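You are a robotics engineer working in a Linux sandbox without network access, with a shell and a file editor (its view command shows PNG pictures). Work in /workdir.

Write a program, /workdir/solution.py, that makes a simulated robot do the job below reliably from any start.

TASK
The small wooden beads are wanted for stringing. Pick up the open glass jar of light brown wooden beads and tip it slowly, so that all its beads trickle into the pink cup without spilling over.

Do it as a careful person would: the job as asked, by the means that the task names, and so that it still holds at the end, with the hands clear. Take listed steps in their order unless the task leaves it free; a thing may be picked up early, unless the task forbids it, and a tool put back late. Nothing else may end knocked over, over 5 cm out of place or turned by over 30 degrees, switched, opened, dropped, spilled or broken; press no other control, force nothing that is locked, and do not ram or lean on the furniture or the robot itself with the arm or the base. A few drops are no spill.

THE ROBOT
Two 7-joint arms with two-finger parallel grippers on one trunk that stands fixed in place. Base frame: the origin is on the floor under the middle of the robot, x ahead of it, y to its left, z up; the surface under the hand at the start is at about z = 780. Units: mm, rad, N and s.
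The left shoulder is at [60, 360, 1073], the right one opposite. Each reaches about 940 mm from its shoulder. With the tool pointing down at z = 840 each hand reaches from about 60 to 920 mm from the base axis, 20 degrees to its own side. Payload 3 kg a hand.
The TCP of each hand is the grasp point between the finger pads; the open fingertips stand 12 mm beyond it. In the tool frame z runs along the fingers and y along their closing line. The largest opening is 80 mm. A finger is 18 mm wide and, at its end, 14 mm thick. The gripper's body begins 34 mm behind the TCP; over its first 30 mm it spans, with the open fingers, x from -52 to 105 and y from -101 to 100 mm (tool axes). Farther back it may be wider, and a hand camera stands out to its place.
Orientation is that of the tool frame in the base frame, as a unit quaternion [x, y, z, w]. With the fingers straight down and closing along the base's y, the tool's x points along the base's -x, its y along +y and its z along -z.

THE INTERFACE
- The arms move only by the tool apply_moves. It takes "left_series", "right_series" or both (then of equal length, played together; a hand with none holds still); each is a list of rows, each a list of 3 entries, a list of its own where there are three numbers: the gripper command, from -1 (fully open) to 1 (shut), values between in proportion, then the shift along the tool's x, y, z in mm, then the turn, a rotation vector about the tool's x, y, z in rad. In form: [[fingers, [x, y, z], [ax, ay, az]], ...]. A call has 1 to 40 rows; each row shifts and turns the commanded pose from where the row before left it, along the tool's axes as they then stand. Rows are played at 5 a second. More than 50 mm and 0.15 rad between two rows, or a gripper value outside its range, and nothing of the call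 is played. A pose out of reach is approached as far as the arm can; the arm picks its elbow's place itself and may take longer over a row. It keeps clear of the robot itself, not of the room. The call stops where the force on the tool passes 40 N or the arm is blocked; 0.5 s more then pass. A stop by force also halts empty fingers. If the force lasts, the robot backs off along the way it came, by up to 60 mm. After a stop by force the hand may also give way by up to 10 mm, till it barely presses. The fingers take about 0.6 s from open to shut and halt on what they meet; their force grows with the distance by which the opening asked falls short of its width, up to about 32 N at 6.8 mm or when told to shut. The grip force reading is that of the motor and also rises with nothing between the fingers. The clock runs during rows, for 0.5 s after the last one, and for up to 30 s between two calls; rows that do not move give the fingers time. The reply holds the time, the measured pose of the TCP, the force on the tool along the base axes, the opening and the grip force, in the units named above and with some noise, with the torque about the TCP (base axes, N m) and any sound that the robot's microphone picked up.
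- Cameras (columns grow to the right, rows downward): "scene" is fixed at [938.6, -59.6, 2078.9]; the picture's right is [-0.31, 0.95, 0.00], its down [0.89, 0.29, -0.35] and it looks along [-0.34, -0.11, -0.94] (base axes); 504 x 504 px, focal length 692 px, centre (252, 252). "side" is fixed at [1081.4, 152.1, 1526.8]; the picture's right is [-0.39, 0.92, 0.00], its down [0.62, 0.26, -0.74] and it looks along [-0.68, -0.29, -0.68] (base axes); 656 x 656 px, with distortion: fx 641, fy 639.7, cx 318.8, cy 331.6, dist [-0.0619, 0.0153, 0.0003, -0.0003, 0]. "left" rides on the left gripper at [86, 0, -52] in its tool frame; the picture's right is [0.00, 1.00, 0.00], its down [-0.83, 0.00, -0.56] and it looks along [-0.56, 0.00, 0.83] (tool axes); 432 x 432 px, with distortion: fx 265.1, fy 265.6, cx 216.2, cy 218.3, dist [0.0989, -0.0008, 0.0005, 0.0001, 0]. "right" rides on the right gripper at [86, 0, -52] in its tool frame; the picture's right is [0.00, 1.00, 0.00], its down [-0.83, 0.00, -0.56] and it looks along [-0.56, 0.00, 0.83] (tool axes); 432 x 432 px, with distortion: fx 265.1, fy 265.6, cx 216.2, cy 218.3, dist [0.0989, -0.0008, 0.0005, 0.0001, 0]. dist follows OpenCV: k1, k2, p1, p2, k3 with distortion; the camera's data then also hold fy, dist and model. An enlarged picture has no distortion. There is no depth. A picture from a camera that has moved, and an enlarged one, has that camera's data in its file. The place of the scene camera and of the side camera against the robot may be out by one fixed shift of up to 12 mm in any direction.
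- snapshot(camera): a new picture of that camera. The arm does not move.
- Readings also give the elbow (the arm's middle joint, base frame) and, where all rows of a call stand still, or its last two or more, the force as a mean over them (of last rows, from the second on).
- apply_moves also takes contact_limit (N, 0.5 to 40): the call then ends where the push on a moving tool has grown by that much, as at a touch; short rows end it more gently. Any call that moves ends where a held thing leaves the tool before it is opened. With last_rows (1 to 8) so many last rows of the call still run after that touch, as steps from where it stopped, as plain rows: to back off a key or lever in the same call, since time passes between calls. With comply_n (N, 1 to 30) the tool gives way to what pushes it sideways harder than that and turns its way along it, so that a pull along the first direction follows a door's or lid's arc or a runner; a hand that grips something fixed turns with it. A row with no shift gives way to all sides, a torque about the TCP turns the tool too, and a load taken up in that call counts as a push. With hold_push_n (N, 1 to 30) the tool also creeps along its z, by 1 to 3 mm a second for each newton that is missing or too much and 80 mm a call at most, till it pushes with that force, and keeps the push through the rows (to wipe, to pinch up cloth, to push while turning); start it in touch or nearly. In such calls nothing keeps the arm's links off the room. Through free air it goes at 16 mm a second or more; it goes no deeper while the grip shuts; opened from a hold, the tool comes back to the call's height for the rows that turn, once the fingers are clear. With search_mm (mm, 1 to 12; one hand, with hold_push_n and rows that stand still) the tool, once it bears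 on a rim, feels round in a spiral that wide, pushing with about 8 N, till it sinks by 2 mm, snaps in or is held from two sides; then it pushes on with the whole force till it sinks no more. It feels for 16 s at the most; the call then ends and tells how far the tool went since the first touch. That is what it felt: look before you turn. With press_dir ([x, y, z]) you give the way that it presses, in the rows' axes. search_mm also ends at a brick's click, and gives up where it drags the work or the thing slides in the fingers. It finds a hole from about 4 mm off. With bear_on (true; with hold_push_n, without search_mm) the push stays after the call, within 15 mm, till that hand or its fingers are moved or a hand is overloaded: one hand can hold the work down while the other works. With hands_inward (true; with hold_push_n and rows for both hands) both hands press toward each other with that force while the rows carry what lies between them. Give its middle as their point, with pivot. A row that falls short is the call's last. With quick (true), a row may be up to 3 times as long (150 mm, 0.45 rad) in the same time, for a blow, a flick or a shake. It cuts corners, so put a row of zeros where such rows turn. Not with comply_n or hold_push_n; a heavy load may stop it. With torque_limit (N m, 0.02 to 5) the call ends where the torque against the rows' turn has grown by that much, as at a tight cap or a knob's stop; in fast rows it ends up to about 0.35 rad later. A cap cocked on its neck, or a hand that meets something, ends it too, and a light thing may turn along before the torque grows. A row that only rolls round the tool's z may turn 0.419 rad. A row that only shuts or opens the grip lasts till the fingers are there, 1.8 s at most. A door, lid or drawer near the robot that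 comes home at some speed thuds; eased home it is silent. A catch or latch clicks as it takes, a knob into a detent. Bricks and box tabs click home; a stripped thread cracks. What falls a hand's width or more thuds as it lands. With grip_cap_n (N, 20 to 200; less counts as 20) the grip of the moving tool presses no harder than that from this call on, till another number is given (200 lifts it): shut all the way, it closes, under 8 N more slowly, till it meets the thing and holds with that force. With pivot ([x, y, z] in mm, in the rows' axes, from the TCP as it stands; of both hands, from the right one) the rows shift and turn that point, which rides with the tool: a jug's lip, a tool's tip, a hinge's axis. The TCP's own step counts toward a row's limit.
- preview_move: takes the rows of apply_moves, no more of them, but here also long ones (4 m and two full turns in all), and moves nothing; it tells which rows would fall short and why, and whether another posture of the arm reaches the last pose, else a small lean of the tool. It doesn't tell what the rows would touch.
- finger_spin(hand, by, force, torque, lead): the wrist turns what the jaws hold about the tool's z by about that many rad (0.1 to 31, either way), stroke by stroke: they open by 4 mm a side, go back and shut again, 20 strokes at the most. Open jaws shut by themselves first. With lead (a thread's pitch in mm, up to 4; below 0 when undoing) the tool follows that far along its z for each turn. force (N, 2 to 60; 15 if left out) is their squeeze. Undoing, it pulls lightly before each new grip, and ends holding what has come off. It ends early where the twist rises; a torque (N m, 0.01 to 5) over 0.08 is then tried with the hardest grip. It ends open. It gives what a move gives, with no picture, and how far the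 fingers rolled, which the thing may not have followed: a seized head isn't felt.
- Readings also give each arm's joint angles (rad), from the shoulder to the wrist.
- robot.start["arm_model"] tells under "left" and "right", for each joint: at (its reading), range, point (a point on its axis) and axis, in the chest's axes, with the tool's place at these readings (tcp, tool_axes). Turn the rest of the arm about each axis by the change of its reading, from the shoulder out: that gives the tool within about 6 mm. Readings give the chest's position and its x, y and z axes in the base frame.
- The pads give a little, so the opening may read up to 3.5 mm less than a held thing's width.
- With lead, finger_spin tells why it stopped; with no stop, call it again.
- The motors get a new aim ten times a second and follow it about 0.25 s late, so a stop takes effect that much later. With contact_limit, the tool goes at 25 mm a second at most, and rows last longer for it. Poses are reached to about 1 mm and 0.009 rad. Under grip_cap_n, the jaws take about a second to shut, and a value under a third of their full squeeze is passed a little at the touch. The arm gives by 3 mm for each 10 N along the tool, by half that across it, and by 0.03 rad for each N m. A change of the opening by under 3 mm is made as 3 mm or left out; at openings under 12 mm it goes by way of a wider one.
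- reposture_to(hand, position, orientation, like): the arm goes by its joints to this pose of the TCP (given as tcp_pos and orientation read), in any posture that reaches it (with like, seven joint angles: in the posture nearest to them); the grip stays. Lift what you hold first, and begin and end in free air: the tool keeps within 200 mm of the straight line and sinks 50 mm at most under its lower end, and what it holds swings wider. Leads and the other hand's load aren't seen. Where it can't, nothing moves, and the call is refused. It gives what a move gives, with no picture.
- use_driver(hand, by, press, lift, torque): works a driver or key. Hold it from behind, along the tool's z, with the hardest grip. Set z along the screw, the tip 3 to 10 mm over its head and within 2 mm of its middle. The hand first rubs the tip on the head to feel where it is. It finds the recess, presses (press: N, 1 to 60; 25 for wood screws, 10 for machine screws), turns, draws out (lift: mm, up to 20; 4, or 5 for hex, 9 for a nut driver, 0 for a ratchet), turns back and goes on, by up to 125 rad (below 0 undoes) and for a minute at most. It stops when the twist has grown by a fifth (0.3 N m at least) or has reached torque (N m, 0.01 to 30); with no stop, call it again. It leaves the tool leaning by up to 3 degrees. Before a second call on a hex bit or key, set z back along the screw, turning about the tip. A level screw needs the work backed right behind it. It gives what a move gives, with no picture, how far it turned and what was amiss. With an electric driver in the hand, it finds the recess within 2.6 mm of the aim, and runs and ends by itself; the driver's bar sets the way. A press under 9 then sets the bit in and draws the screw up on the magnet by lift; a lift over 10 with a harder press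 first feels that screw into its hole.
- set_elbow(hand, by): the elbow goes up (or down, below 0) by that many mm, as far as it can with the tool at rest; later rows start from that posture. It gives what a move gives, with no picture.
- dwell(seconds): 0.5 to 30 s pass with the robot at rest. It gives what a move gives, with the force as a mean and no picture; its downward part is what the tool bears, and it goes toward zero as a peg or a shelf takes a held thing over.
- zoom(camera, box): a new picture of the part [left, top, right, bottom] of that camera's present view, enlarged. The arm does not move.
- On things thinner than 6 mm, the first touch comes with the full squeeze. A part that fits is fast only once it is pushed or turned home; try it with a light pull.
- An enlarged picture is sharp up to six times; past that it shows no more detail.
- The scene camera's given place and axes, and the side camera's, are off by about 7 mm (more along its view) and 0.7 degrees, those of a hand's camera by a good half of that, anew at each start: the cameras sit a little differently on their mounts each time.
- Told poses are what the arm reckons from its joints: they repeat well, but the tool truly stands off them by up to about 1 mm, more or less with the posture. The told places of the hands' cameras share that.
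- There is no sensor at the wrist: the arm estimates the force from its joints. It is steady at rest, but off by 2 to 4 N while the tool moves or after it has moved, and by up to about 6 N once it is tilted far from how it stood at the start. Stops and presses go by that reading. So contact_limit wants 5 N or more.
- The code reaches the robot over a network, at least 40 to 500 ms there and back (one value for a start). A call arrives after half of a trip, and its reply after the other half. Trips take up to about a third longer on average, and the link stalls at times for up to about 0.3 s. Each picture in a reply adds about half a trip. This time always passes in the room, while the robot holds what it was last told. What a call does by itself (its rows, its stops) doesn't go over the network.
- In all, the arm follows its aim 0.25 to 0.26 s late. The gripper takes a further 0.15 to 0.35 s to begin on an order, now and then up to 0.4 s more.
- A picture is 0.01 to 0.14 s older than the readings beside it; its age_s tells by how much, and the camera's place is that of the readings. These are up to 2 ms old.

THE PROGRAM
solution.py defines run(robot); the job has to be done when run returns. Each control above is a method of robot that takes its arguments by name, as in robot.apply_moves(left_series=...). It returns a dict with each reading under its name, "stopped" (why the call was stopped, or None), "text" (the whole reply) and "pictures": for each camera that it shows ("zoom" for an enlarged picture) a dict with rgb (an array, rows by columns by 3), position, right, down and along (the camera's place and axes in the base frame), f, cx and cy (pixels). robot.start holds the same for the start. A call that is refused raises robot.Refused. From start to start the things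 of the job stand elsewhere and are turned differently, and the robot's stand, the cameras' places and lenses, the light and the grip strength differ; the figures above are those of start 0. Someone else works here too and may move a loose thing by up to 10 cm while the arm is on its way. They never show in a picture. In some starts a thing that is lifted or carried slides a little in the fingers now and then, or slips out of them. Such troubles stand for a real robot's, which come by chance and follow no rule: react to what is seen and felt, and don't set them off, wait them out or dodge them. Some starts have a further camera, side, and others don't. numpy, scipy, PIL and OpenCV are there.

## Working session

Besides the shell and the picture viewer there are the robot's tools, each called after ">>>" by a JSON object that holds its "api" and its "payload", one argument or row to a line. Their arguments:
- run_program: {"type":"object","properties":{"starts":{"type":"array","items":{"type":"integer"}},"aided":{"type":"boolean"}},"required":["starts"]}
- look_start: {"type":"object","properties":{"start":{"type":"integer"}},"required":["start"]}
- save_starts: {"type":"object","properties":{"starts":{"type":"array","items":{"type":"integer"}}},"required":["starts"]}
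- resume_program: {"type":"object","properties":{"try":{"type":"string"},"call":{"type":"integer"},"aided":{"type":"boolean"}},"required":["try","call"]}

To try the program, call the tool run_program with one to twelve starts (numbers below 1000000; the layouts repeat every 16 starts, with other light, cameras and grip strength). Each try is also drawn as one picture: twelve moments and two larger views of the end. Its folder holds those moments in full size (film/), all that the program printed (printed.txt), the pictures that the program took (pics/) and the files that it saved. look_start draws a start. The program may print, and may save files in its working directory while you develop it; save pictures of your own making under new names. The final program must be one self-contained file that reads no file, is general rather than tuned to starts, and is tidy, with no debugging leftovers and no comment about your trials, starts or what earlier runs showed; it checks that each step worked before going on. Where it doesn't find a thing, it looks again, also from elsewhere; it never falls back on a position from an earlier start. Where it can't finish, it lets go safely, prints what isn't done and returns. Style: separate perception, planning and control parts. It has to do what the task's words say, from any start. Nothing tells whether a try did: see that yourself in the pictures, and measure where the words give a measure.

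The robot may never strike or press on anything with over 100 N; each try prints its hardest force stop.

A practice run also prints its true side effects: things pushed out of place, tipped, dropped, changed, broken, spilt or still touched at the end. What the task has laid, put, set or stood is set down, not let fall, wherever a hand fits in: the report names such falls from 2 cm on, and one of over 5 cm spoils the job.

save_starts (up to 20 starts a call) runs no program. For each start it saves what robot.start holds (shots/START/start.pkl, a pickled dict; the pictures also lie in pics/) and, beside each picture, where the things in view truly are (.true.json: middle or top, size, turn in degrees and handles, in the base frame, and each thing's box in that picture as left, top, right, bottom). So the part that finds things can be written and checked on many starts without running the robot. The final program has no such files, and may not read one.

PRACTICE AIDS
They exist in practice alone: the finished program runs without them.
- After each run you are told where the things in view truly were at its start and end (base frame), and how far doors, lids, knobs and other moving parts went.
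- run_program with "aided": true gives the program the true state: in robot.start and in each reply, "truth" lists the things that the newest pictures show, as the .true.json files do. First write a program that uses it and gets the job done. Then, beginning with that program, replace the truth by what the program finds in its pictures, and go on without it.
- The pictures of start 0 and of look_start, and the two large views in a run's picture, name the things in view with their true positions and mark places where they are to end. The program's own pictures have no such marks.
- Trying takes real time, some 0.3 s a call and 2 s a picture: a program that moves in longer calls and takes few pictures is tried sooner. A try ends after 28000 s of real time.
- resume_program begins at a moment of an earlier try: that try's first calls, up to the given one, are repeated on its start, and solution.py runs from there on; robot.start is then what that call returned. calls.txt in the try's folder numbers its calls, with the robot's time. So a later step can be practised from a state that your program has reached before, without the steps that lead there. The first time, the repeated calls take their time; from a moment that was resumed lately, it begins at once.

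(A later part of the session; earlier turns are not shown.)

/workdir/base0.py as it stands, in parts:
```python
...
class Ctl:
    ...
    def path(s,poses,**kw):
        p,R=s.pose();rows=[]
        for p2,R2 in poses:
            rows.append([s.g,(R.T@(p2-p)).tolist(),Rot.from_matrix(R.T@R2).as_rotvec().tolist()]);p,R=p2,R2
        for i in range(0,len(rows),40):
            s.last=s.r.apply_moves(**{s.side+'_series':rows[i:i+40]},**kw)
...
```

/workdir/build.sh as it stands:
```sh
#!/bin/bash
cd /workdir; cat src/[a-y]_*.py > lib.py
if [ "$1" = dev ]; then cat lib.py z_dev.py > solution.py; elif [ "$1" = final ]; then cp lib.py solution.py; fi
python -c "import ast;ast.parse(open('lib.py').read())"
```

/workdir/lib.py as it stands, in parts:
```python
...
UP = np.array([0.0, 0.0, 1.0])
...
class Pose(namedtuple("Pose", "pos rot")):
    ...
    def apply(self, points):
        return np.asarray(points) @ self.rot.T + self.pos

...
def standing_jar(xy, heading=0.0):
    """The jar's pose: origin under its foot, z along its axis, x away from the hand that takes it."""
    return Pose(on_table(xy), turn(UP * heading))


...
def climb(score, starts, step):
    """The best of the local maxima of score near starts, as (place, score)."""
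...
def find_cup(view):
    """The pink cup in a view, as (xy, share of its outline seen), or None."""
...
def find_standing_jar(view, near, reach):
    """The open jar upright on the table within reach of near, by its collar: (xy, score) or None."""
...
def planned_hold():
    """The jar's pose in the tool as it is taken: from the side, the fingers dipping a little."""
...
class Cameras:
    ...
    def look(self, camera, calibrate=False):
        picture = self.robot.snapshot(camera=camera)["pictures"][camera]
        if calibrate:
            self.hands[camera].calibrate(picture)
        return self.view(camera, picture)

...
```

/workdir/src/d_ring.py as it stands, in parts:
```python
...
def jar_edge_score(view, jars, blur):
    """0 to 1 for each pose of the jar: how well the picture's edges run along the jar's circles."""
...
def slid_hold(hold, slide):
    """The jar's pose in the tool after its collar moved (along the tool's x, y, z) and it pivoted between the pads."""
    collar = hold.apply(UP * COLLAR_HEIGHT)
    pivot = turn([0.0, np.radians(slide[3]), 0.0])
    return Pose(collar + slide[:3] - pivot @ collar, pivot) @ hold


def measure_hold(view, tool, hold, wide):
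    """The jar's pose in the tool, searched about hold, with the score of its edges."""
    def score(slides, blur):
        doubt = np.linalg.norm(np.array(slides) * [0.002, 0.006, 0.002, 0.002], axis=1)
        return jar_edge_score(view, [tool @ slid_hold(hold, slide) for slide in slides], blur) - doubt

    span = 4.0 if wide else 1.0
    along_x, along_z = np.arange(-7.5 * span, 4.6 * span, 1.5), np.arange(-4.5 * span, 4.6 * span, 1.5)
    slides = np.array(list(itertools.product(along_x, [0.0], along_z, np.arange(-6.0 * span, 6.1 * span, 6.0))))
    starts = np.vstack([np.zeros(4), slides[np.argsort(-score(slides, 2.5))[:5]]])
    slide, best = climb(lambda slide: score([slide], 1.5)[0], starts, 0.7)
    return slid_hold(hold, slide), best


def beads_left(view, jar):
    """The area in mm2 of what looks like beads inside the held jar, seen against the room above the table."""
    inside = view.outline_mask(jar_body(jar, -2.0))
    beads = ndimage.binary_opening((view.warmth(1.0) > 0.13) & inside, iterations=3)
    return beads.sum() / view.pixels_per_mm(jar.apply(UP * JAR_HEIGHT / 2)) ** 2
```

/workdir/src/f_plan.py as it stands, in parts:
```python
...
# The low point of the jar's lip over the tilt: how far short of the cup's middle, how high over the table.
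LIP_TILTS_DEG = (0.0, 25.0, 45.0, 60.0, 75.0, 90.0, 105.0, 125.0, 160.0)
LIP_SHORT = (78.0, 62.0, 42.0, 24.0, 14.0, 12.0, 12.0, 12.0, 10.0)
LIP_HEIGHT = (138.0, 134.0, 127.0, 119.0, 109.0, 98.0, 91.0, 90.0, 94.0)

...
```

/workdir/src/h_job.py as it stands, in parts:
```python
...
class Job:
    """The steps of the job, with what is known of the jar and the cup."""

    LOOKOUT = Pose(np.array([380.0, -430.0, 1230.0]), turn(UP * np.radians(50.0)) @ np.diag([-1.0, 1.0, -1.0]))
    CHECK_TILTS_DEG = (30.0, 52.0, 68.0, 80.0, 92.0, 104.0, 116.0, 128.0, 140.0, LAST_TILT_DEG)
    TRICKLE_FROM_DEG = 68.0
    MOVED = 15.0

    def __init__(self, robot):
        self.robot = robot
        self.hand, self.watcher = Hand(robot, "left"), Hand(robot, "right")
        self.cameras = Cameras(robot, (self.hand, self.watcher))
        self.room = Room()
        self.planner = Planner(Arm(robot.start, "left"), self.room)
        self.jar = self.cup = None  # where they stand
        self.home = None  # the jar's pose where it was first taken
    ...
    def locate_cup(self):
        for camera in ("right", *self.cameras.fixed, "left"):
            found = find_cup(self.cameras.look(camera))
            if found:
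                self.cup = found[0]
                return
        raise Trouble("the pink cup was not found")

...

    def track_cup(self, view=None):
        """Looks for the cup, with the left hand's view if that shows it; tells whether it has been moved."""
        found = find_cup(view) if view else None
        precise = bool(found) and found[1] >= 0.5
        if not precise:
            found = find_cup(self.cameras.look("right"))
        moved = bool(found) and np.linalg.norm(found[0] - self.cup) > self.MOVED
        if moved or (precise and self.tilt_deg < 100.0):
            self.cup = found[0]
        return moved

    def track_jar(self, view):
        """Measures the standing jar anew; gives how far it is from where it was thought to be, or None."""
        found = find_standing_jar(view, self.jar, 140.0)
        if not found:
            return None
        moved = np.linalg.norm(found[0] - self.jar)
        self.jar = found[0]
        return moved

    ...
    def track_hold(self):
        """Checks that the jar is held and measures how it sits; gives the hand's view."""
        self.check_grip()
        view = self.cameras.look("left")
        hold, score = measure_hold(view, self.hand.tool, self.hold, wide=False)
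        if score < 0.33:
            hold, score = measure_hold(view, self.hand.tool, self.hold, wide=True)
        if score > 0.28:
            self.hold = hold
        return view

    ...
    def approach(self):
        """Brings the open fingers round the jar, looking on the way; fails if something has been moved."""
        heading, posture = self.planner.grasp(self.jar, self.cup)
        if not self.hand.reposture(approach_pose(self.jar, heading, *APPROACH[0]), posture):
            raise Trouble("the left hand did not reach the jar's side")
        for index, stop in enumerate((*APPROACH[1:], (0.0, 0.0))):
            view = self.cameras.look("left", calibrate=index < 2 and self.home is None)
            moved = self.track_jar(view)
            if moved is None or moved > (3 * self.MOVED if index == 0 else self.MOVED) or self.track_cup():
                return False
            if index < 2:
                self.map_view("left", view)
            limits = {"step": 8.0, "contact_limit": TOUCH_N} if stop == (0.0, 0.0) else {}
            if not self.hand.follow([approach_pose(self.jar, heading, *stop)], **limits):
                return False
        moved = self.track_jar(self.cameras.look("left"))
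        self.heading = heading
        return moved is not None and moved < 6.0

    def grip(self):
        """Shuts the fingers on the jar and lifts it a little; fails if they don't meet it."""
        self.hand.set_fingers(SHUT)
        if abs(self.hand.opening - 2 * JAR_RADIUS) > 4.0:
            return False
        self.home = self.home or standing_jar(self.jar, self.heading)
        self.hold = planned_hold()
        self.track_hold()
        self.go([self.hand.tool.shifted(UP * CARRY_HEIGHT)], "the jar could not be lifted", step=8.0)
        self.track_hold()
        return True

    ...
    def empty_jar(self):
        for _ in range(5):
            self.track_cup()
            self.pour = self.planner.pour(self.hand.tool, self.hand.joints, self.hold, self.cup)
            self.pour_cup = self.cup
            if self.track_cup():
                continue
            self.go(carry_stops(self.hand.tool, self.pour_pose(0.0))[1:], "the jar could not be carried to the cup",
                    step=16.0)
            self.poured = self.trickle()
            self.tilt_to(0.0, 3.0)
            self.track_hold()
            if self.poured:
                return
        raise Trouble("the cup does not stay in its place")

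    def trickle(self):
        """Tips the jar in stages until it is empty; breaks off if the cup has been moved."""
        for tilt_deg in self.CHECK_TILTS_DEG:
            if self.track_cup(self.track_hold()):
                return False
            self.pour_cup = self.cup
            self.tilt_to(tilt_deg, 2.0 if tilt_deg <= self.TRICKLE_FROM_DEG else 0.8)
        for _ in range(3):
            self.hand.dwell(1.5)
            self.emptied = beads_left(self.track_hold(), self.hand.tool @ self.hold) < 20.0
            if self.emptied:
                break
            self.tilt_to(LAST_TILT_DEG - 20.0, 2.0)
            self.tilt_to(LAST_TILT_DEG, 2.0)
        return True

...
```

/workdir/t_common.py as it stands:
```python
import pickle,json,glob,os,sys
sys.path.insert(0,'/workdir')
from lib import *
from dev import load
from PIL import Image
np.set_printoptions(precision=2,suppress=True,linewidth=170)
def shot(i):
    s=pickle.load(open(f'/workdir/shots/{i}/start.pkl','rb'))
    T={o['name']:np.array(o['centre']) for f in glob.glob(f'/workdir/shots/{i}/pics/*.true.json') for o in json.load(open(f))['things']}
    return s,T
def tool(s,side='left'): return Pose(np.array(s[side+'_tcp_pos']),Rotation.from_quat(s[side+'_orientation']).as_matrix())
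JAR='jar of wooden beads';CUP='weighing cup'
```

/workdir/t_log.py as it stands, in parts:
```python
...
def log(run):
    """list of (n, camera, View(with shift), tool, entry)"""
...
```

View /workdir/view/m1.png

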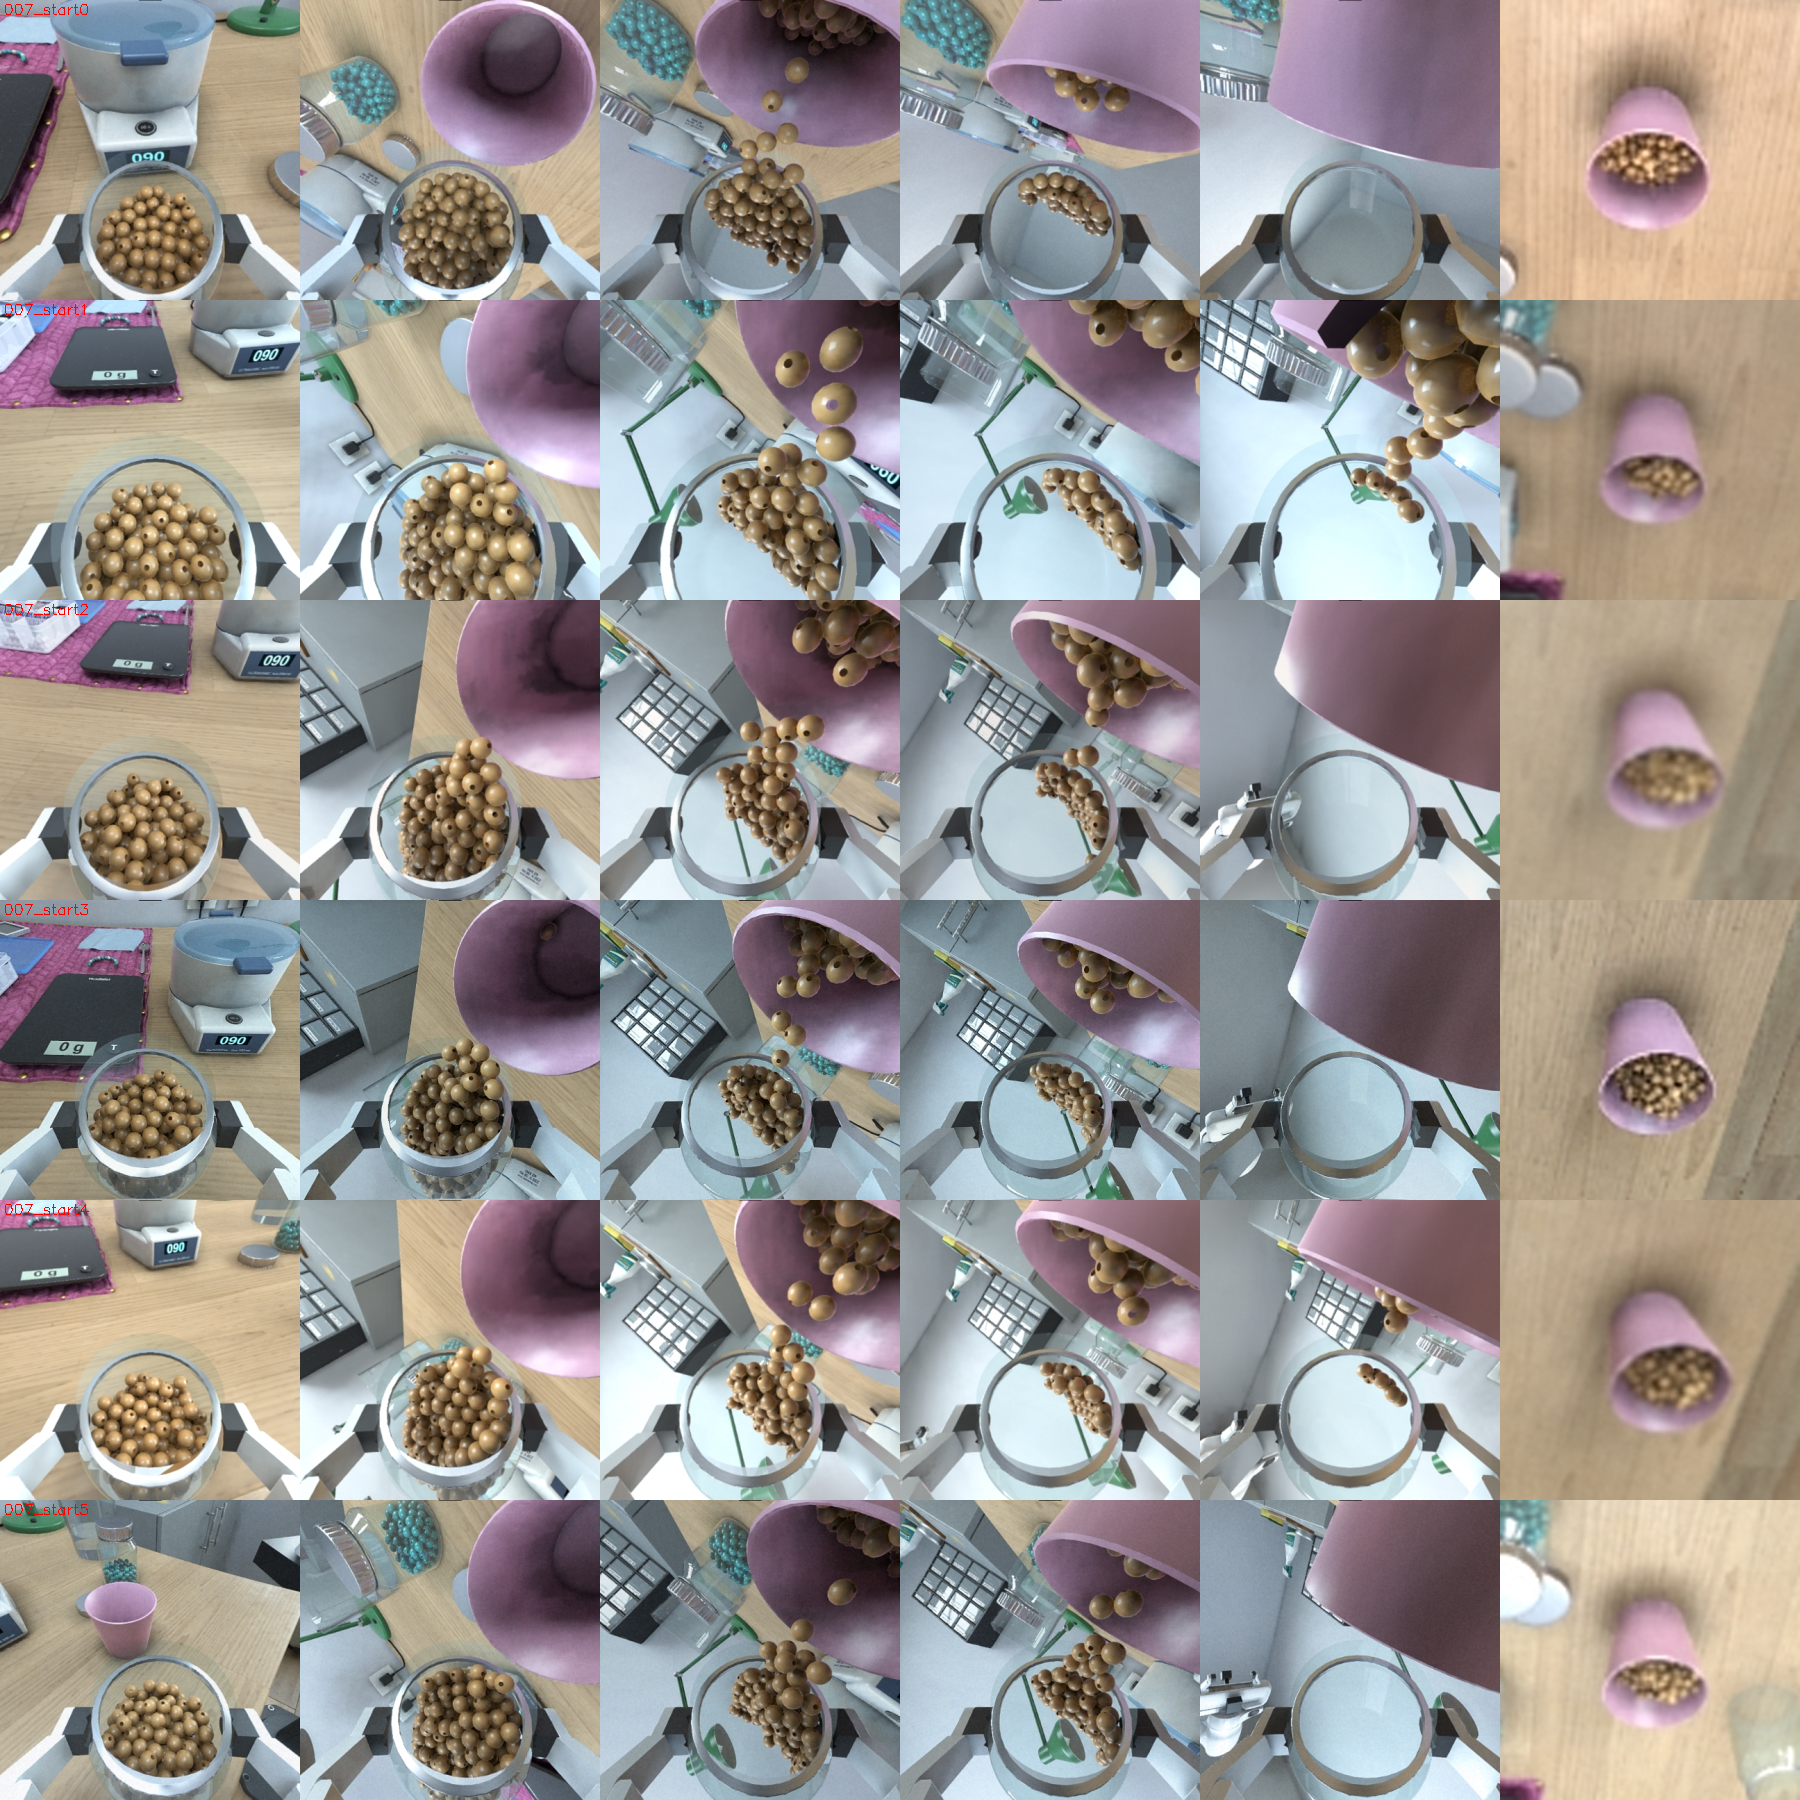

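```bash
cd /workdir && python - <<'EOF'
s=open('src/d_ring.py').read()
i=s.index("def measure_hold");j=s.index("def beads_left")
s=s[:i]+'''def measure_hold(view, tool, hold, span, gain):
    """The jar's pose in the tool, with the score of its edges.

    The search goes span mm about hold, which is kept unless another pose scores better by gain.
    """
    def score(slides, blur):
        doubt = np.linalg.norm(np.array(slides) * [0.003, 0.008, 0.003, 0.006], axis=1)
        return jar_edge_score(view, [tool @ slid_hold(hold, slide) for slide in slides], blur) - np.minimum(doubt, 0.08)

    ticks = np.arange(-span, span + 0.1, 1.5)
    slides = np.array(list(itertools.product(ticks, [0.0], ticks, ticks[::4] - ticks[::4].mean())))
    starts = np.vstack([np.zeros(4), slides[np.argsort(-score(slides, 2.5))[:5]]])
    slide, best = climb(lambda slide: score([slide], 1.5)[0], starts, 0.7)
    present = score([np.zeros(4)], 1.5)[0]
    return (slid_hold(hold, slide), best) if best > present + gain else (hold, present)


'''+s[j:]
open('src/d_ring.py','w').write(s)
EOF
./build.sh dev; cat > /tmp/r5.py <<'EOF'
import sys,time; sys.path.insert(0,"/workdir")
from t_log import *
from multiprocessing import Pool
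def one(run):
  hold=None;out=''
  for e in log(run):
    if e['cam']!='left' or JAR not in e['T'] or e['raw']['left_gripper_width']>77: continue
    T=e['T'][JAR];t=np.array(T['centre']);v=e['view'];tl=e['tool']
    if hold is None: h,s=measure_hold(v,tl,planned_hold(),3.0,0.0)
    else: h,s=measure_hold(v,tl,hold,7.5,0.07)
    j=tl@h;err=(j.apply(UP*49)-t)@tl.rot
    out+=f" {'*' if h is not hold else ''}{T['tilt']}:{s:.2f}/{np.degrees(np.arccos(j.rot[2,2]))-T['tilt']:.0f}/{np.linalg.norm(err):.0f}"
    hold=h
  return run+out
if __name__=='__main__':
  for r in Pool(2).map(one,sys.argv[1:]): print(r)
EOF
time OMP_NUM_THREADS=1 python /tmp/r5.py 006_start2 007_start{0,1,2,3,4,5}
```

```text
006_start2 *0:0.55/0/0 0:0.46/0/1 *1:0.49/0/1 30:0.36/0/1 *51:0.49/-0/1 *66:0.47/-0/2 78:0.44/0/1 93:0.32/-0/0 *105:0.41/-1/1 *118:0.47/-0/1 *133:0.50/1/2 *147:0.57/1/2 160:0.21/1/2
007_start0 *0:0.46/0/0 0:0.35/0/0 8:0.45/-0/1 *29:0.46/-1/3 46:0.44/-2/2 *61:0.45/0/1 73:0.32/0/1 *85:0.36/-1/2 102:0.25/-1/3 114:0.25/-1/2 *126:0.42/-0/1 140:0.37/0/2 149:0.32/-0/1 *0:0.42/0/2 *7:0.45/0/1 1:0.36/-1/1
007_start1 *0:0.45/0/2 0:0.41/0/1 5:0.50/-0/1 27:0.34/0/1 *49:0.48/-0/1 *65:0.51/0/3 78:0.44/1/3 91:0.40/0/3 101:0.28/3/3 116:0.34/3/2 *128:0.46/3/3 140:0.37/4/3 *1:0.43/3/3 1:0.41/4/3 26:0.32/3/3 48:0.42/3/3 63:0.45/4/3 73:0.47/6/3 *86:0.51/5/4 99:0.43/6/5 110:0.41/6/4 121:0.42/6/4 133:0.38/6/5 143:0.36/6/4 *9:0.47/-7/2 5:0.43/-2/3 6:0.44/-4/3
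007_start2 *0:0.50/0/0 0:0.44/0/1 1:0.49/-0/1 *30:0.48/-0/1 52:0.46/-0/1 68:0.43/0/1 *80:0.49/-0/1 92:0.41/0/1 *104:0.41/-0/1 *116:0.42/1/2 *127:0.43/1/2 *140:0.54/1/2 150:0.43/1/3 *3:0.49/-1/1 1:0.44/-1/1 1:0.42/-0/1
007_start3 *0:0.53/0/1 *0:0.51/0/1 *4:0.51/-1/2 30:0.48/-1/2 52:0.44/-1/2 68:0.47/-1/1 *78:0.48/1/1 91:0.39/1/1 105:0.36/1/1 116:0.45/1/2 123:0.40/3/2 *138:0.58/2/3 148:0.44/2/2 *5:0.51/-2/1 1:0.42/-1/1 *1:0.48/-1/1
007_start4 *0:0.54/0/1 0:0.48/0/1 1:0.48/-0/0 30:0.46/-0/1 *52:0.53/0/0 *68:0.50/-0/1 80:0.43/-0/0 93:0.41/-0/1 104:0.41/0/0 *116:0.45/0/1 128:0.44/-0/1 *139:0.55/1/3 *2:0.51/-1/1 1:0.46/-1/0 30:0.46/0/0 *52:0.52/1/1 *65:0.44/1/1 *80:0.46/1/2 93:0.39/1/2 *105:0.47/1/2 *116:0.46/0/3 128:0.45/-0/3 139:0.51/-0/3 150:0.37/-0/3 *1:0.51/-1/1 *1:0.43/-0/1 *1:0.47/-1/0
007_start5 *0:0.51/0/0 0:0.46/0/1 1:0.42/-0/1 *31:0.46/-2/3 *53:0.49/-1/1 68:0.47/-1/1 *81:0.48/-1/1 93:0.45/-1/1 105:0.41/-1/2 116:0.42/-1/1 127:0.45/-1/1 139:0.46/-1/1 *149:0.50/-0/3 *2:0.48/-1/1 1:0.47/-0/1 1:0.47/-0/1
real	1m13.507s
user	2m21.996s
sys	0m2.171s
```

```bash
cd /workdir && python - <<'EOF'
s=open('src/h_job.py').read()
i=s.index("    def track_cup(");j=s.index("    def track_jar(")
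s=s[:i]+'''    def sight_cup(self, view, share):
        """Where a view shows the cup, if it is near its last place and that share of its outline is seen."""
        found = find_cup(view)
        if found and found[1] >= share and np.linalg.norm(found[0] - self.cup) < self.FARTHEST_MOVE:
            return found[0]
        return None

    def cup_stays(self, view=None):
        """Checks the cup's place and takes a better one from the left hand's view, which is the nearest."""
        seen = self.sight_cup(view, 0.45) if view and self.tilt_deg < self.CUP_IN_VIEW_DEG[1] else None
        if seen is not None and np.linalg.norm(seen - self.cup) < self.MOVED:
            self.cup = seen
            return True
        if seen is None:
            seen = self.sight_cup(self.cameras.look("right"), 0.6)
        if seen is None:
            return not self.CUP_IN_VIEW_DEG[0] < self.tilt_deg < self.CUP_IN_VIEW_DEG[1]
        if np.linalg.norm(seen - self.cup) < self.MOVED:
            return True
        self.cup = seen
        return False

'''+s[j:]
s=s.replace('''    MOVED = 15.0
''','''    CUP_IN_VIEW_DEG = (20.0, 95.0)
    MOVED, FARTHEST_MOVE = 15.0, 140.0
''')
s=s.replace("find_standing_jar(view, self.jar, 140.0)","find_standing_jar(view, self.jar, self.FARTHEST_MOVE)")
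s=s.replace("or self.track_cup():","or not self.cup_stays():")
s=s.replace('''            self.track_cup()
            self.pour = ''','''            self.cup_stays()
            self.pour = ''')
s=s.replace("            if self.track_cup():\n","            if not self.cup_stays():\n")
s=s.replace("if self.track_cup(self.track_hold()):","if not self.cup_stays(self.track_hold()):")
s=s.replace("        self.track_cup()\n","        self.cup_stays()\n")
s=s.replace('''            if self.poured:
                return
''','''            if self.poured:
                return
            self.locate_cup()
''')
s=s.replace('''        hold, score = measure_hold(view, self.hand.tool, self.hold, wide=False)
        if score < 0.33:
            hold, score = measure_hold(view, self.hand.tool, self.hold, wide=True)
        if score > 0.28:
            self.hold = hold
''','''        self.hold, score = measure_hold(view, self.hand.tool, self.hold, 7.5, 0.07)
        if score < 0.28:
            self.hold, _ = measure_hold(view, self.hand.tool, self.hold, 21.0, 0.1)
''')
s=s.replace('''        self.hold = planned_hold()
        self.track_hold()
''','''        self.hold, _ = measure_hold(self.cameras.look("left"), self.hand.tool, planned_hold(), 3.0, 0.0)
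''')
open('src/h_job.py','w').write(s)
s=open('src/f_plan.py').read()
s=s.replace("LIP_TILTS_DEG = (0.0, 25.0, 45.0, 60.0, 75.0, 90.0, 105.0, 125.0, 160.0)","LIP_TILTS_DEG = (0.0, 25.0, 45.0, 60.0, 75.0, 90.0, 105.0, 125.0, 150.0)")
s=s.replace("12.0, 12.0, 12.0, 10.0)","12.0, 12.0, 10.0, 5.0)").replace("91.0, 90.0, 94.0)","91.0, 90.0, 93.0)")
open('src/f_plan.py','w').write(s)
EOF
grep -n track_cup src/h_job.py; ./build.sh dev; cat > sm.sh <<'EOF'
#!/bin/bash
for d in runs/$1_*; do echo "== $d"; grep -E 'merit|plan (grasp|pour)|slipped|beads_left|left the tool|Not done|cleared|Error|sound|thud|!! moved|standing_jar.*None' $d/printed.txt | sed -e 's/np.float64//' -e 's/ q=.*\]//' | cut -c1-170 | tr '\n' ';' | sed 's/  */ /g'; echo; grep measure_hold $d/printed.txt | tail -1 | cut -c1-130; done
EOF
chmod +x sm.sh
```

```text
(no output)
```

>>> {"api": "run_program", "payload": {
  "starts": [6,7,8,9,10,11,12,13,14,15,16,17],
  "aided": true
}}

```text
start 6: the program ran to its end; ended at 139 s after 67 calls; force stops 0; side effects: none; picture: runs/008_start6/film.png
truly, at the start (base frame, mm): jar of wooden beads middle [715.0, -94.0, 829.0], turned -175.0 degrees; weighing cup middle [556.0, -166.0, 818.0], turned -77.0 degrees; lid middle [622.0, -318.0, 874.0], turned -135.0 degrees; jar of turquoise glass beads middle [622.0, -318.0, 829.0], turned -135.0 degrees
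truly, at the end (base frame, mm): jar of wooden beads middle [716.0, -95.0, 829.0], turned -175.0 degrees; weighing cup middle [556.0, -166.0, 818.0], turned -77.0 degrees; start key of the ultrasonic cleaner middle [808.0, -158.0, 831.0], slid to -0.0 (shut 0.0, open 2.0); bead scale tare button middle [894.0, -31.0, 803.0], slid to -0.0 (shut 0.0, open 2.0); lid middle [672.0, -233.0, 787.0], turned -135.0 degrees; lid of the ultrasonic cleaner middle [876.0, -225.0, 890.0], turned to -0.0 degrees (shut 0.0, open 102.0); lid middle [622.0, -318.0, 874.0], turned -135.0 degrees; ultrasonic cleaner middle [867.0, -216.0, 833.0], turned -135.0 degrees; jar of turquoise glass beads middle [622.0, -318.0, 829.0], turned -135.0 degrees
truly, parts that move: start key of the ultrasonic cleaner slides from 0 (shut) to 2 (open) mm: -0 at the start, -0 to -0 on the way, -0 at the end; bead scale tare button slides from 0 (shut) to 2 (open) mm: -0 at the start, -0 to -0 on the way, -0 at the end; lid of the ultrasonic cleaner turns from 0 (shut) to 102 (open) degrees: -0 at the start, -0 to -0 on the way, -0 at the end
oves t=98.3 stop=None L=[561.2, -162.6, 919.5] F=[-2.5, 0.2, -5.4] w=71.3 g=25.8 q=[1.977, 1.398, -1.278, 1.843, 0.093, 0.307, 1.792] 
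   [50] measure_hold: score 0.45 slide [-0.7  0.3 -1.6] pivot 0.0 tilt 140.3 true tilt 140 err(tool) [ 0.1 -0.2 -0.5] (0.9s)
   [51] find_cup: [ 558.2 -162.8] share 0.46 err [2.2 3.2] (0.1s)
#52 apply_moves t=103.6 stop=None L=[553.1, -168.6, 919.7] F=[-3.0, 0.9, -6.2] w=71.3 g=26.4 q=[2.032, 1.555, -1.34, 1.829, 0.061, 0.351, 1.852] 
#53 dwell t=105.9 stop=None L=[553.1, -168.6, 919.6] F=[-3.0, 1.0, -6.2] w=71.3 g=25.8 q=[2.032, 1.555, -1.34, 1.829, 0.061, 0.351, 1.85] 
   [54] measure_hold: score 0.40 slide [ 2.1 -0.  -1.9] pivot 0.3 tilt 149.7 true tilt 150 err(tool) [ 2.9 -0.5 -1. ] (1.0s)
   [54] beads_left: 0 (0.0s)
#55 apply_moves t=113.4 stop=None L=[601.4, -127.6, 909.9] F=[0.3, 0.9, -3.7] w=71.3 g=25.4 q=[1.07, 0.625, -0.347, 1.789, 0.548, 0.374, 1.166] 
#56 apply_moves t=119.1 stop=None L=[635.8, -89.6, 879.7] F=[4.7, 0.8, -1.7] w=71.3 g=25.9 q=[0.3, 0.93, 0.159, 1.414, 1.292, 1.288, 0.841] 
   [57] measure_hold: score 0.45 slide [-0.4  0.2 -1.8] pivot -1.4 tilt 1.7 true tilt 1 err(tool) [ 0.3  0.1 -1.1] (1.5s)
   [58] find_cup: [ 558.8 -162.4] share 1.00 err [2.8 3.6] (0.1s)
   merit 4.61 (31, 20, np.float64(0.59))
   plan place: [714.8 -94.1 780. ] (0.1s)
#59 apply_moves t=125.2 stop=None L=[713.2, -89.6, 881.8] F=[0.2, 0.8, -1.8] w=71.3 g=26.4 q=[0.307, 0.85, 0.295, 1.543, 2.246, 0.6, 0.422] 
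   [60] measure_hold: score 0.45 slide [-0.4  0.2 -1.8] pivot -1.4 tilt 0.4 true tilt 1 err(tool) [ 0.6 -0.4 -0.8] (1.2s)
#61 apply_moves t=128.4 stop=None L=[713.1, -90.1, 852.1] F=[1.8, 2.1, -1.4] w=71.3 g=25.8 q=[0.311, 0.913, 0.286, 1.513, 2.267, 0.634, 0.374] 
   [62] measure_hold: score 0.52 slide [-0.6  1.  -1.3] pivot -1.4 tilt 0.3 true tilt 2 err(tool) [ 0.7  0.2 -0.7] (1.2s)
#63 apply_moves t=132.9 stop=stopped in row 9 (left hand): the force on the tool changed  L=[713.1, -90.9, 842.6] F=[1.3, 0.4, -1.2] w=71.3 g=26.2 q=[0.311, 0.935, 0.286, 1.501, 2.267, 0.641, 0.37] 
#64 apply_moves t=134.7 stop=None L=[713.1, -90.9, 842.6] F=[1.0, 0.8, -0.9] w=80.0 g=0.0 q=[0.311, 0.935, 0.286, 1.501, 2.267, 0.641, 0.37] 
#65 apply_moves t=138.0 stop=None L=[631.5, 52.0, 1071.8] F=[-0.2, 0.9, -1.9] w=80.0 g=0.0 q=[0.056, 0.129, 0.346, 2.169, 2.066, 0.721, 0.721] 
   [66] find_standing_jar: reach 140.0 [716.4 -94.5] score 0.70 err [0.4 0.5] (0.4s)
Done: the beads are in the pink cup and the empty jar stands on the table.
END

start 7: the program ran to its end; ended at 132 s after 69 calls; force stops 0; side effects: none; picture: runs/008_start7/film.png
truly, at the start (base frame, mm): jar of wooden beads middle [817.0, 204.0, 829.0], turned 174.0 degrees; weighing cup middle [454.0, -95.0, 818.0], turned 133.0 degrees; lid middle [693.0, -247.0, 874.0], turned -135.0 degrees; jar of turquoise glass beads middle [693.0, -247.0, 829.0], turned -135.0 degrees; water jug middle [753.0, -400.0, 852.0], turned -45.0 degrees; lid middle [742.0, -163.0, 787.0], turned -135.0 degrees
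truly, at the end (base frame, mm): jar of wooden beads middle [827.0, 198.0, 829.0], turned 165.0 degrees; weighing cup middle [454.0, -95.0, 818.0], turned 133.0 degrees
truly, parts that move: bead scale tare button slides from 0 (shut) to 2 (open) mm: -0 at the start, -0 to -0 on the way, -0 at the end; start key of the ultrasonic cleaner slides from 0 (shut) to 2 (open) mm: -0 at the start, -0 to -0 on the way, -0 at the end; lid of the ultrasonic cleaner turns from 0 (shut) to 102 (open) degrees: -0 at the start, -0 to -0 on the way, -0 at the end
, -4.3] w=71.1 g=43.3 q=[0.152, 0.88, 0.449, 1.602, 0.925, 1.635, -2.016] 
#53 dwell t=96.5 stop=None L=[456.9, -91.3, 918.8] F=[1.2, 3.4, -4.3] w=71.1 g=43.2 q=[0.152, 0.88, 0.449, 1.604, 0.925, 1.635, -2.016] 
   [54] measure_hold: score 0.31 slide [-0.8  0.  -2.2] pivot 3.4 tilt 150.3 true tilt 144 err(tool) [ 3.5  0.3 -3.4] (0.9s)
   [54] beads_left: 0 (0.0s)
#55 apply_moves t=103.5 stop=None L=[500.6, -123.8, 908.9] F=[1.4, 1.7, -2.5] w=70.3 g=40.1 q=[0.503, 0.497, 0.227, 1.913, 0.967, 0.768, -0.414] 
#56 apply_moves t=109.1 stop=None L=[561.2, -78.6, 881.7] F=[3.2, 2.9, -4.1] w=70.3 g=40.8 q=[0.335, 0.85, 0.133, 1.518, 1.107, 1.443, 0.78] 
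   [57] measure_hold: score 0.31 slide [-0.8  0.  -2.2] pivot 3.4 tilt 0.2 true tilt 9 err(tool) [ 1.1  1.3 -5.3] (1.3s)
   [58] find_cup: [459.6 -88.3] share 0.96 err [5.6 6.7] (0.1s)
   merit 5.0 (34, 33, np.float64(0.49))
   plan place: [816.4 204.2 780. ] (0.1s)
#59 apply_moves t=116.7 stop=None L=[813.5, 206.5, 880.6] F=[-0.3, 2.8, -1.2] w=70.3 g=40.3 q=[0.112, 0.75, 0.045, 1.653, 2.325, 0.625, 0.515] 
   [60] measure_hold: score 0.37 slide [-0.8  0.  -2.2] pivot 3.4 tilt 0.2 true tilt 9 err(tool) [-0.3 -0.  -5.9] (1.1s)
#61 apply_moves t=119.3 stop=None L=[813.9, 206.0, 852.8] F=[-0.8, 3.6, 1.0] w=70.3 g=40.5 q=[0.11, 0.81, 0.045, 1.628, 2.365, 0.653, 0.471] 
   [62] measure_hold: score 0.35 slide [-0.8  0.  -2.2] pivot 3.4 tilt 0.2 true tilt 9 err(tool) [ 0.8  0.7 -6.4] (1.1s)
#63 apply_moves t=122.8 stop=stopped in row 8 (left hand): the force on the tool changed  L=[813.9, 206.1, 847.2] F=[-1.2, 2.4, 1.3] w=70.3 g=40.3 q=[0.11, 0.82, 0.045, 1.625, 2.368, 0.656, 0.466] 
#64 apply_moves t=124.4 stop=stopped in row 5 (left hand): the force on the tool changed  L=[814.2, 205.6, 847.3] F=[-0.3, 3.6, 1.4] w=70.3 g=40.2 q=[0.112, 0.822, 0.044, 1.621, 2.367, 0.651, 0.464] 
#65 apply_moves t=125.9 stop=stopped in row 4 (left hand): the force on the tool changed  L=[814.5, 205.4, 847.0] F=[-0.3, 2.7, 1.6] w=70.3 g=40.5 q=[0.112, 0.824, 0.045, 1.618, 2.367, 0.649, 0.464] 
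#66 apply_moves t=127.7 stop=None L=[814.0, 206.3, 846.8] F=[-1.1, 3.5, 1.8] w=80.1 g=0.1 q=[0.11, 0.822, 0.045, 1.621, 2.367, 0.651, 0.463] 
#67 apply_moves t=130.9 stop=None L=[682.5, 299.3, 1071.7] F=[-0.2, 4.4, 0.2] w=80.1 g=0.2 q=[-0.024, 0.049, 0.045, 2.234, 2.044, 0.639, 0.787] 
   [68] find_standing_jar: reach 140.0 [825.4 198.5] score 0.66 err [-1.6  0.5] (0.3s)
Done: the beads are in the pink cup and the empty jar stands on the table.
END

start 8: the program ran to its end; ended at 111 s after 67 calls; force stops 0; side effects: none; picture: runs/008_start8/film.png
truly, at the start (base frame, mm): jar of wooden beads middle [703.0, 0.0, 829.0], turned -46.0 degrees; weighing cup middle [484.0, -142.0, 818.0], turned -145.0 degrees; lid middle [658.0, -283.0, 874.0], turned -135.0 degrees; jar of turquoise glass beads middle [658.0, -283.0, 829.0], turned -135.0 degrees; water jug middle [718.0, -435.0, 852.0], turned -45.0 degrees
truly, at the end (base frame, mm): jar of wooden beads middle [703.0, -1.0, 829.0], turned -46.0 degrees; weighing cup middle [484.0, -142.0, 818.0], turned -145.0 degrees; start key of the ultrasonic cleaner middle [844.0, -122.0, 831.0], slid to -0.0 (shut 0.0, open 2.0); bead scale tare button middle [929.0, 4.0, 803.0], slid to -0.0 (shut 0.0, open 2.0)
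truly, parts that move: bead scale tare button slides from 0 (shut) to 2 (open) mm: -0 at the start, -0 to -0 on the way, -0 at the end; start key of the ultrasonic cleaner slides from 0 (shut) to 2 (open) mm: -0 at the start, -0 to -0 on the way, -0 at the end; lid of the ultrasonic cleaner turns from 0 (shut) to 102 (open) degrees: -0 at the start, -0 to -0 on the way, -0 at the end
moves t=76.4 stop=None L=[491.6, -146.1, 917.5] F=[-0.9, 2.6, -0.3] w=71.0 g=43.2 q=[0.326, 0.545, 0.386, 2.021, 1.852, 0.89, -2.131] 
   [50] measure_hold: score 0.44 slide [-1.9  0.2 -0.5] pivot 0.4 tilt 139.8 true tilt 140 err(tool) [-3.3  0.6  0.9] (0.8s)
   [51] find_cup: [ 481.1 -142.8] share 0.67 err [-2.9 -0.8] (0.1s)
#52 apply_moves t=80.8 stop=None L=[486.0, -137.6, 918.0] F=[-0.4, 1.8, 0.6] w=71.0 g=43.0 q=[0.274, 0.586, 0.382, 2.03, 1.815, 1.073, -2.306] 
#53 dwell t=82.8 stop=None L=[485.9, -137.7, 918.0] F=[-0.4, 1.8, 0.7] w=71.0 g=42.5 q=[0.276, 0.586, 0.382, 2.03, 1.815, 1.073, -2.306] 
   [54] measure_hold: score 0.34 slide [-1.9  0.2 -0.5] pivot 0.4 tilt 150.1 true tilt 151 err(tool) [-2.4  0.5  0.9] (0.8s)
   [54] beads_left: 0 (0.0s)
#55 apply_moves t=89.5 stop=None L=[539.0, -157.3, 910.6] F=[-0.5, 1.5, 0.3] w=71.0 g=42.8 q=[0.609, 0.571, 0.154, 1.798, 1.065, 0.641, -0.211] 
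#56 apply_moves t=95.1 stop=None L=[595.1, -131.3, 884.1] F=[-0.8, 1.0, 1.1] w=71.0 g=43.2 q=[0.372, 1.073, 0.164, 1.145, 1.093, 1.525, 0.92] 
   [57] measure_hold: score 0.48 slide [ 1.   0.4 -1.6] pivot -0.5 tilt 0.8 true tilt 1 err(tool) [ 0.3  0.4 -0.4] (1.0s)
   [58] find_cup: [ 481.9 -142.7] share 1.00 err [-2.1 -0.7] (0.1s)
   merit 5.0 (30, 52, np.float64(0.65))
   plan place: [703.4   0.  780. ] (0.0s)
#59 apply_moves t=100.2 stop=None L=[700.7, 4.4, 880.1] F=[0.4, 1.3, -0.2] w=71.0 g=43.0 q=[0.202, 0.723, 0.197, 1.768, 1.97, 0.841, 0.557] 
   [60] measure_hold: score 0.38 slide [ 1.   0.4 -1.6] pivot -0.5 tilt 0.4 true tilt 0 err(tool) [ 1.4  0.1 -0.3] (0.8s)
#61 apply_moves t=102.4 stop=None L=[702.6, 4.5, 851.5] F=[-0.7, 0.3, -1.0] w=71.0 g=42.9 q=[0.199, 0.792, 0.195, 1.733, 1.984, 0.862, 0.515] 
   [62] measure_hold: score 0.48 slide [ 0.5  0.4 -1.7] pivot -0.2 tilt 0.4 true tilt 0 err(tool) [ 0.4  0.  -0.3] (1.0s)
#63 apply_moves t=105.9 stop=stopped in row 9 (left hand): the force on the tool changed  L=[701.9, 4.0, 842.0] F=[-0.9, 1.8, 2.2] w=71.0 g=43.2 q=[0.199, 0.812, 0.195, 1.723, 1.988, 0.864, 0.503] 
#64 apply_moves t=107.7 stop=None L=[701.9, 4.0, 842.0] F=[-0.7, 1.7, 1.9] w=79.9 g=0.1 q=[0.199, 0.812, 0.195, 1.723, 1.988, 0.864, 0.503] 
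#65 apply_moves t=110.8 stop=None L=[642.0, 157.5, 1072.1] F=[0.0, 2.1, -1.7] w=79.9 g=0.0 q=[-0.016, 0.11, 0.138, 2.201, 1.702, 1.03, 0.857] 
   [66] find_standing_jar: reach 140.0 [707.4  -4.3] score 0.69 err [ 4.4 -3.3] (0.3s)
Done: the beads are in the pink cup and the empty jar stands on the table.
END

start 9: the program ran to its end; ended at 124 s after 67 calls; force stops 0; side effects: none; picture: runs/008_start9/film.png
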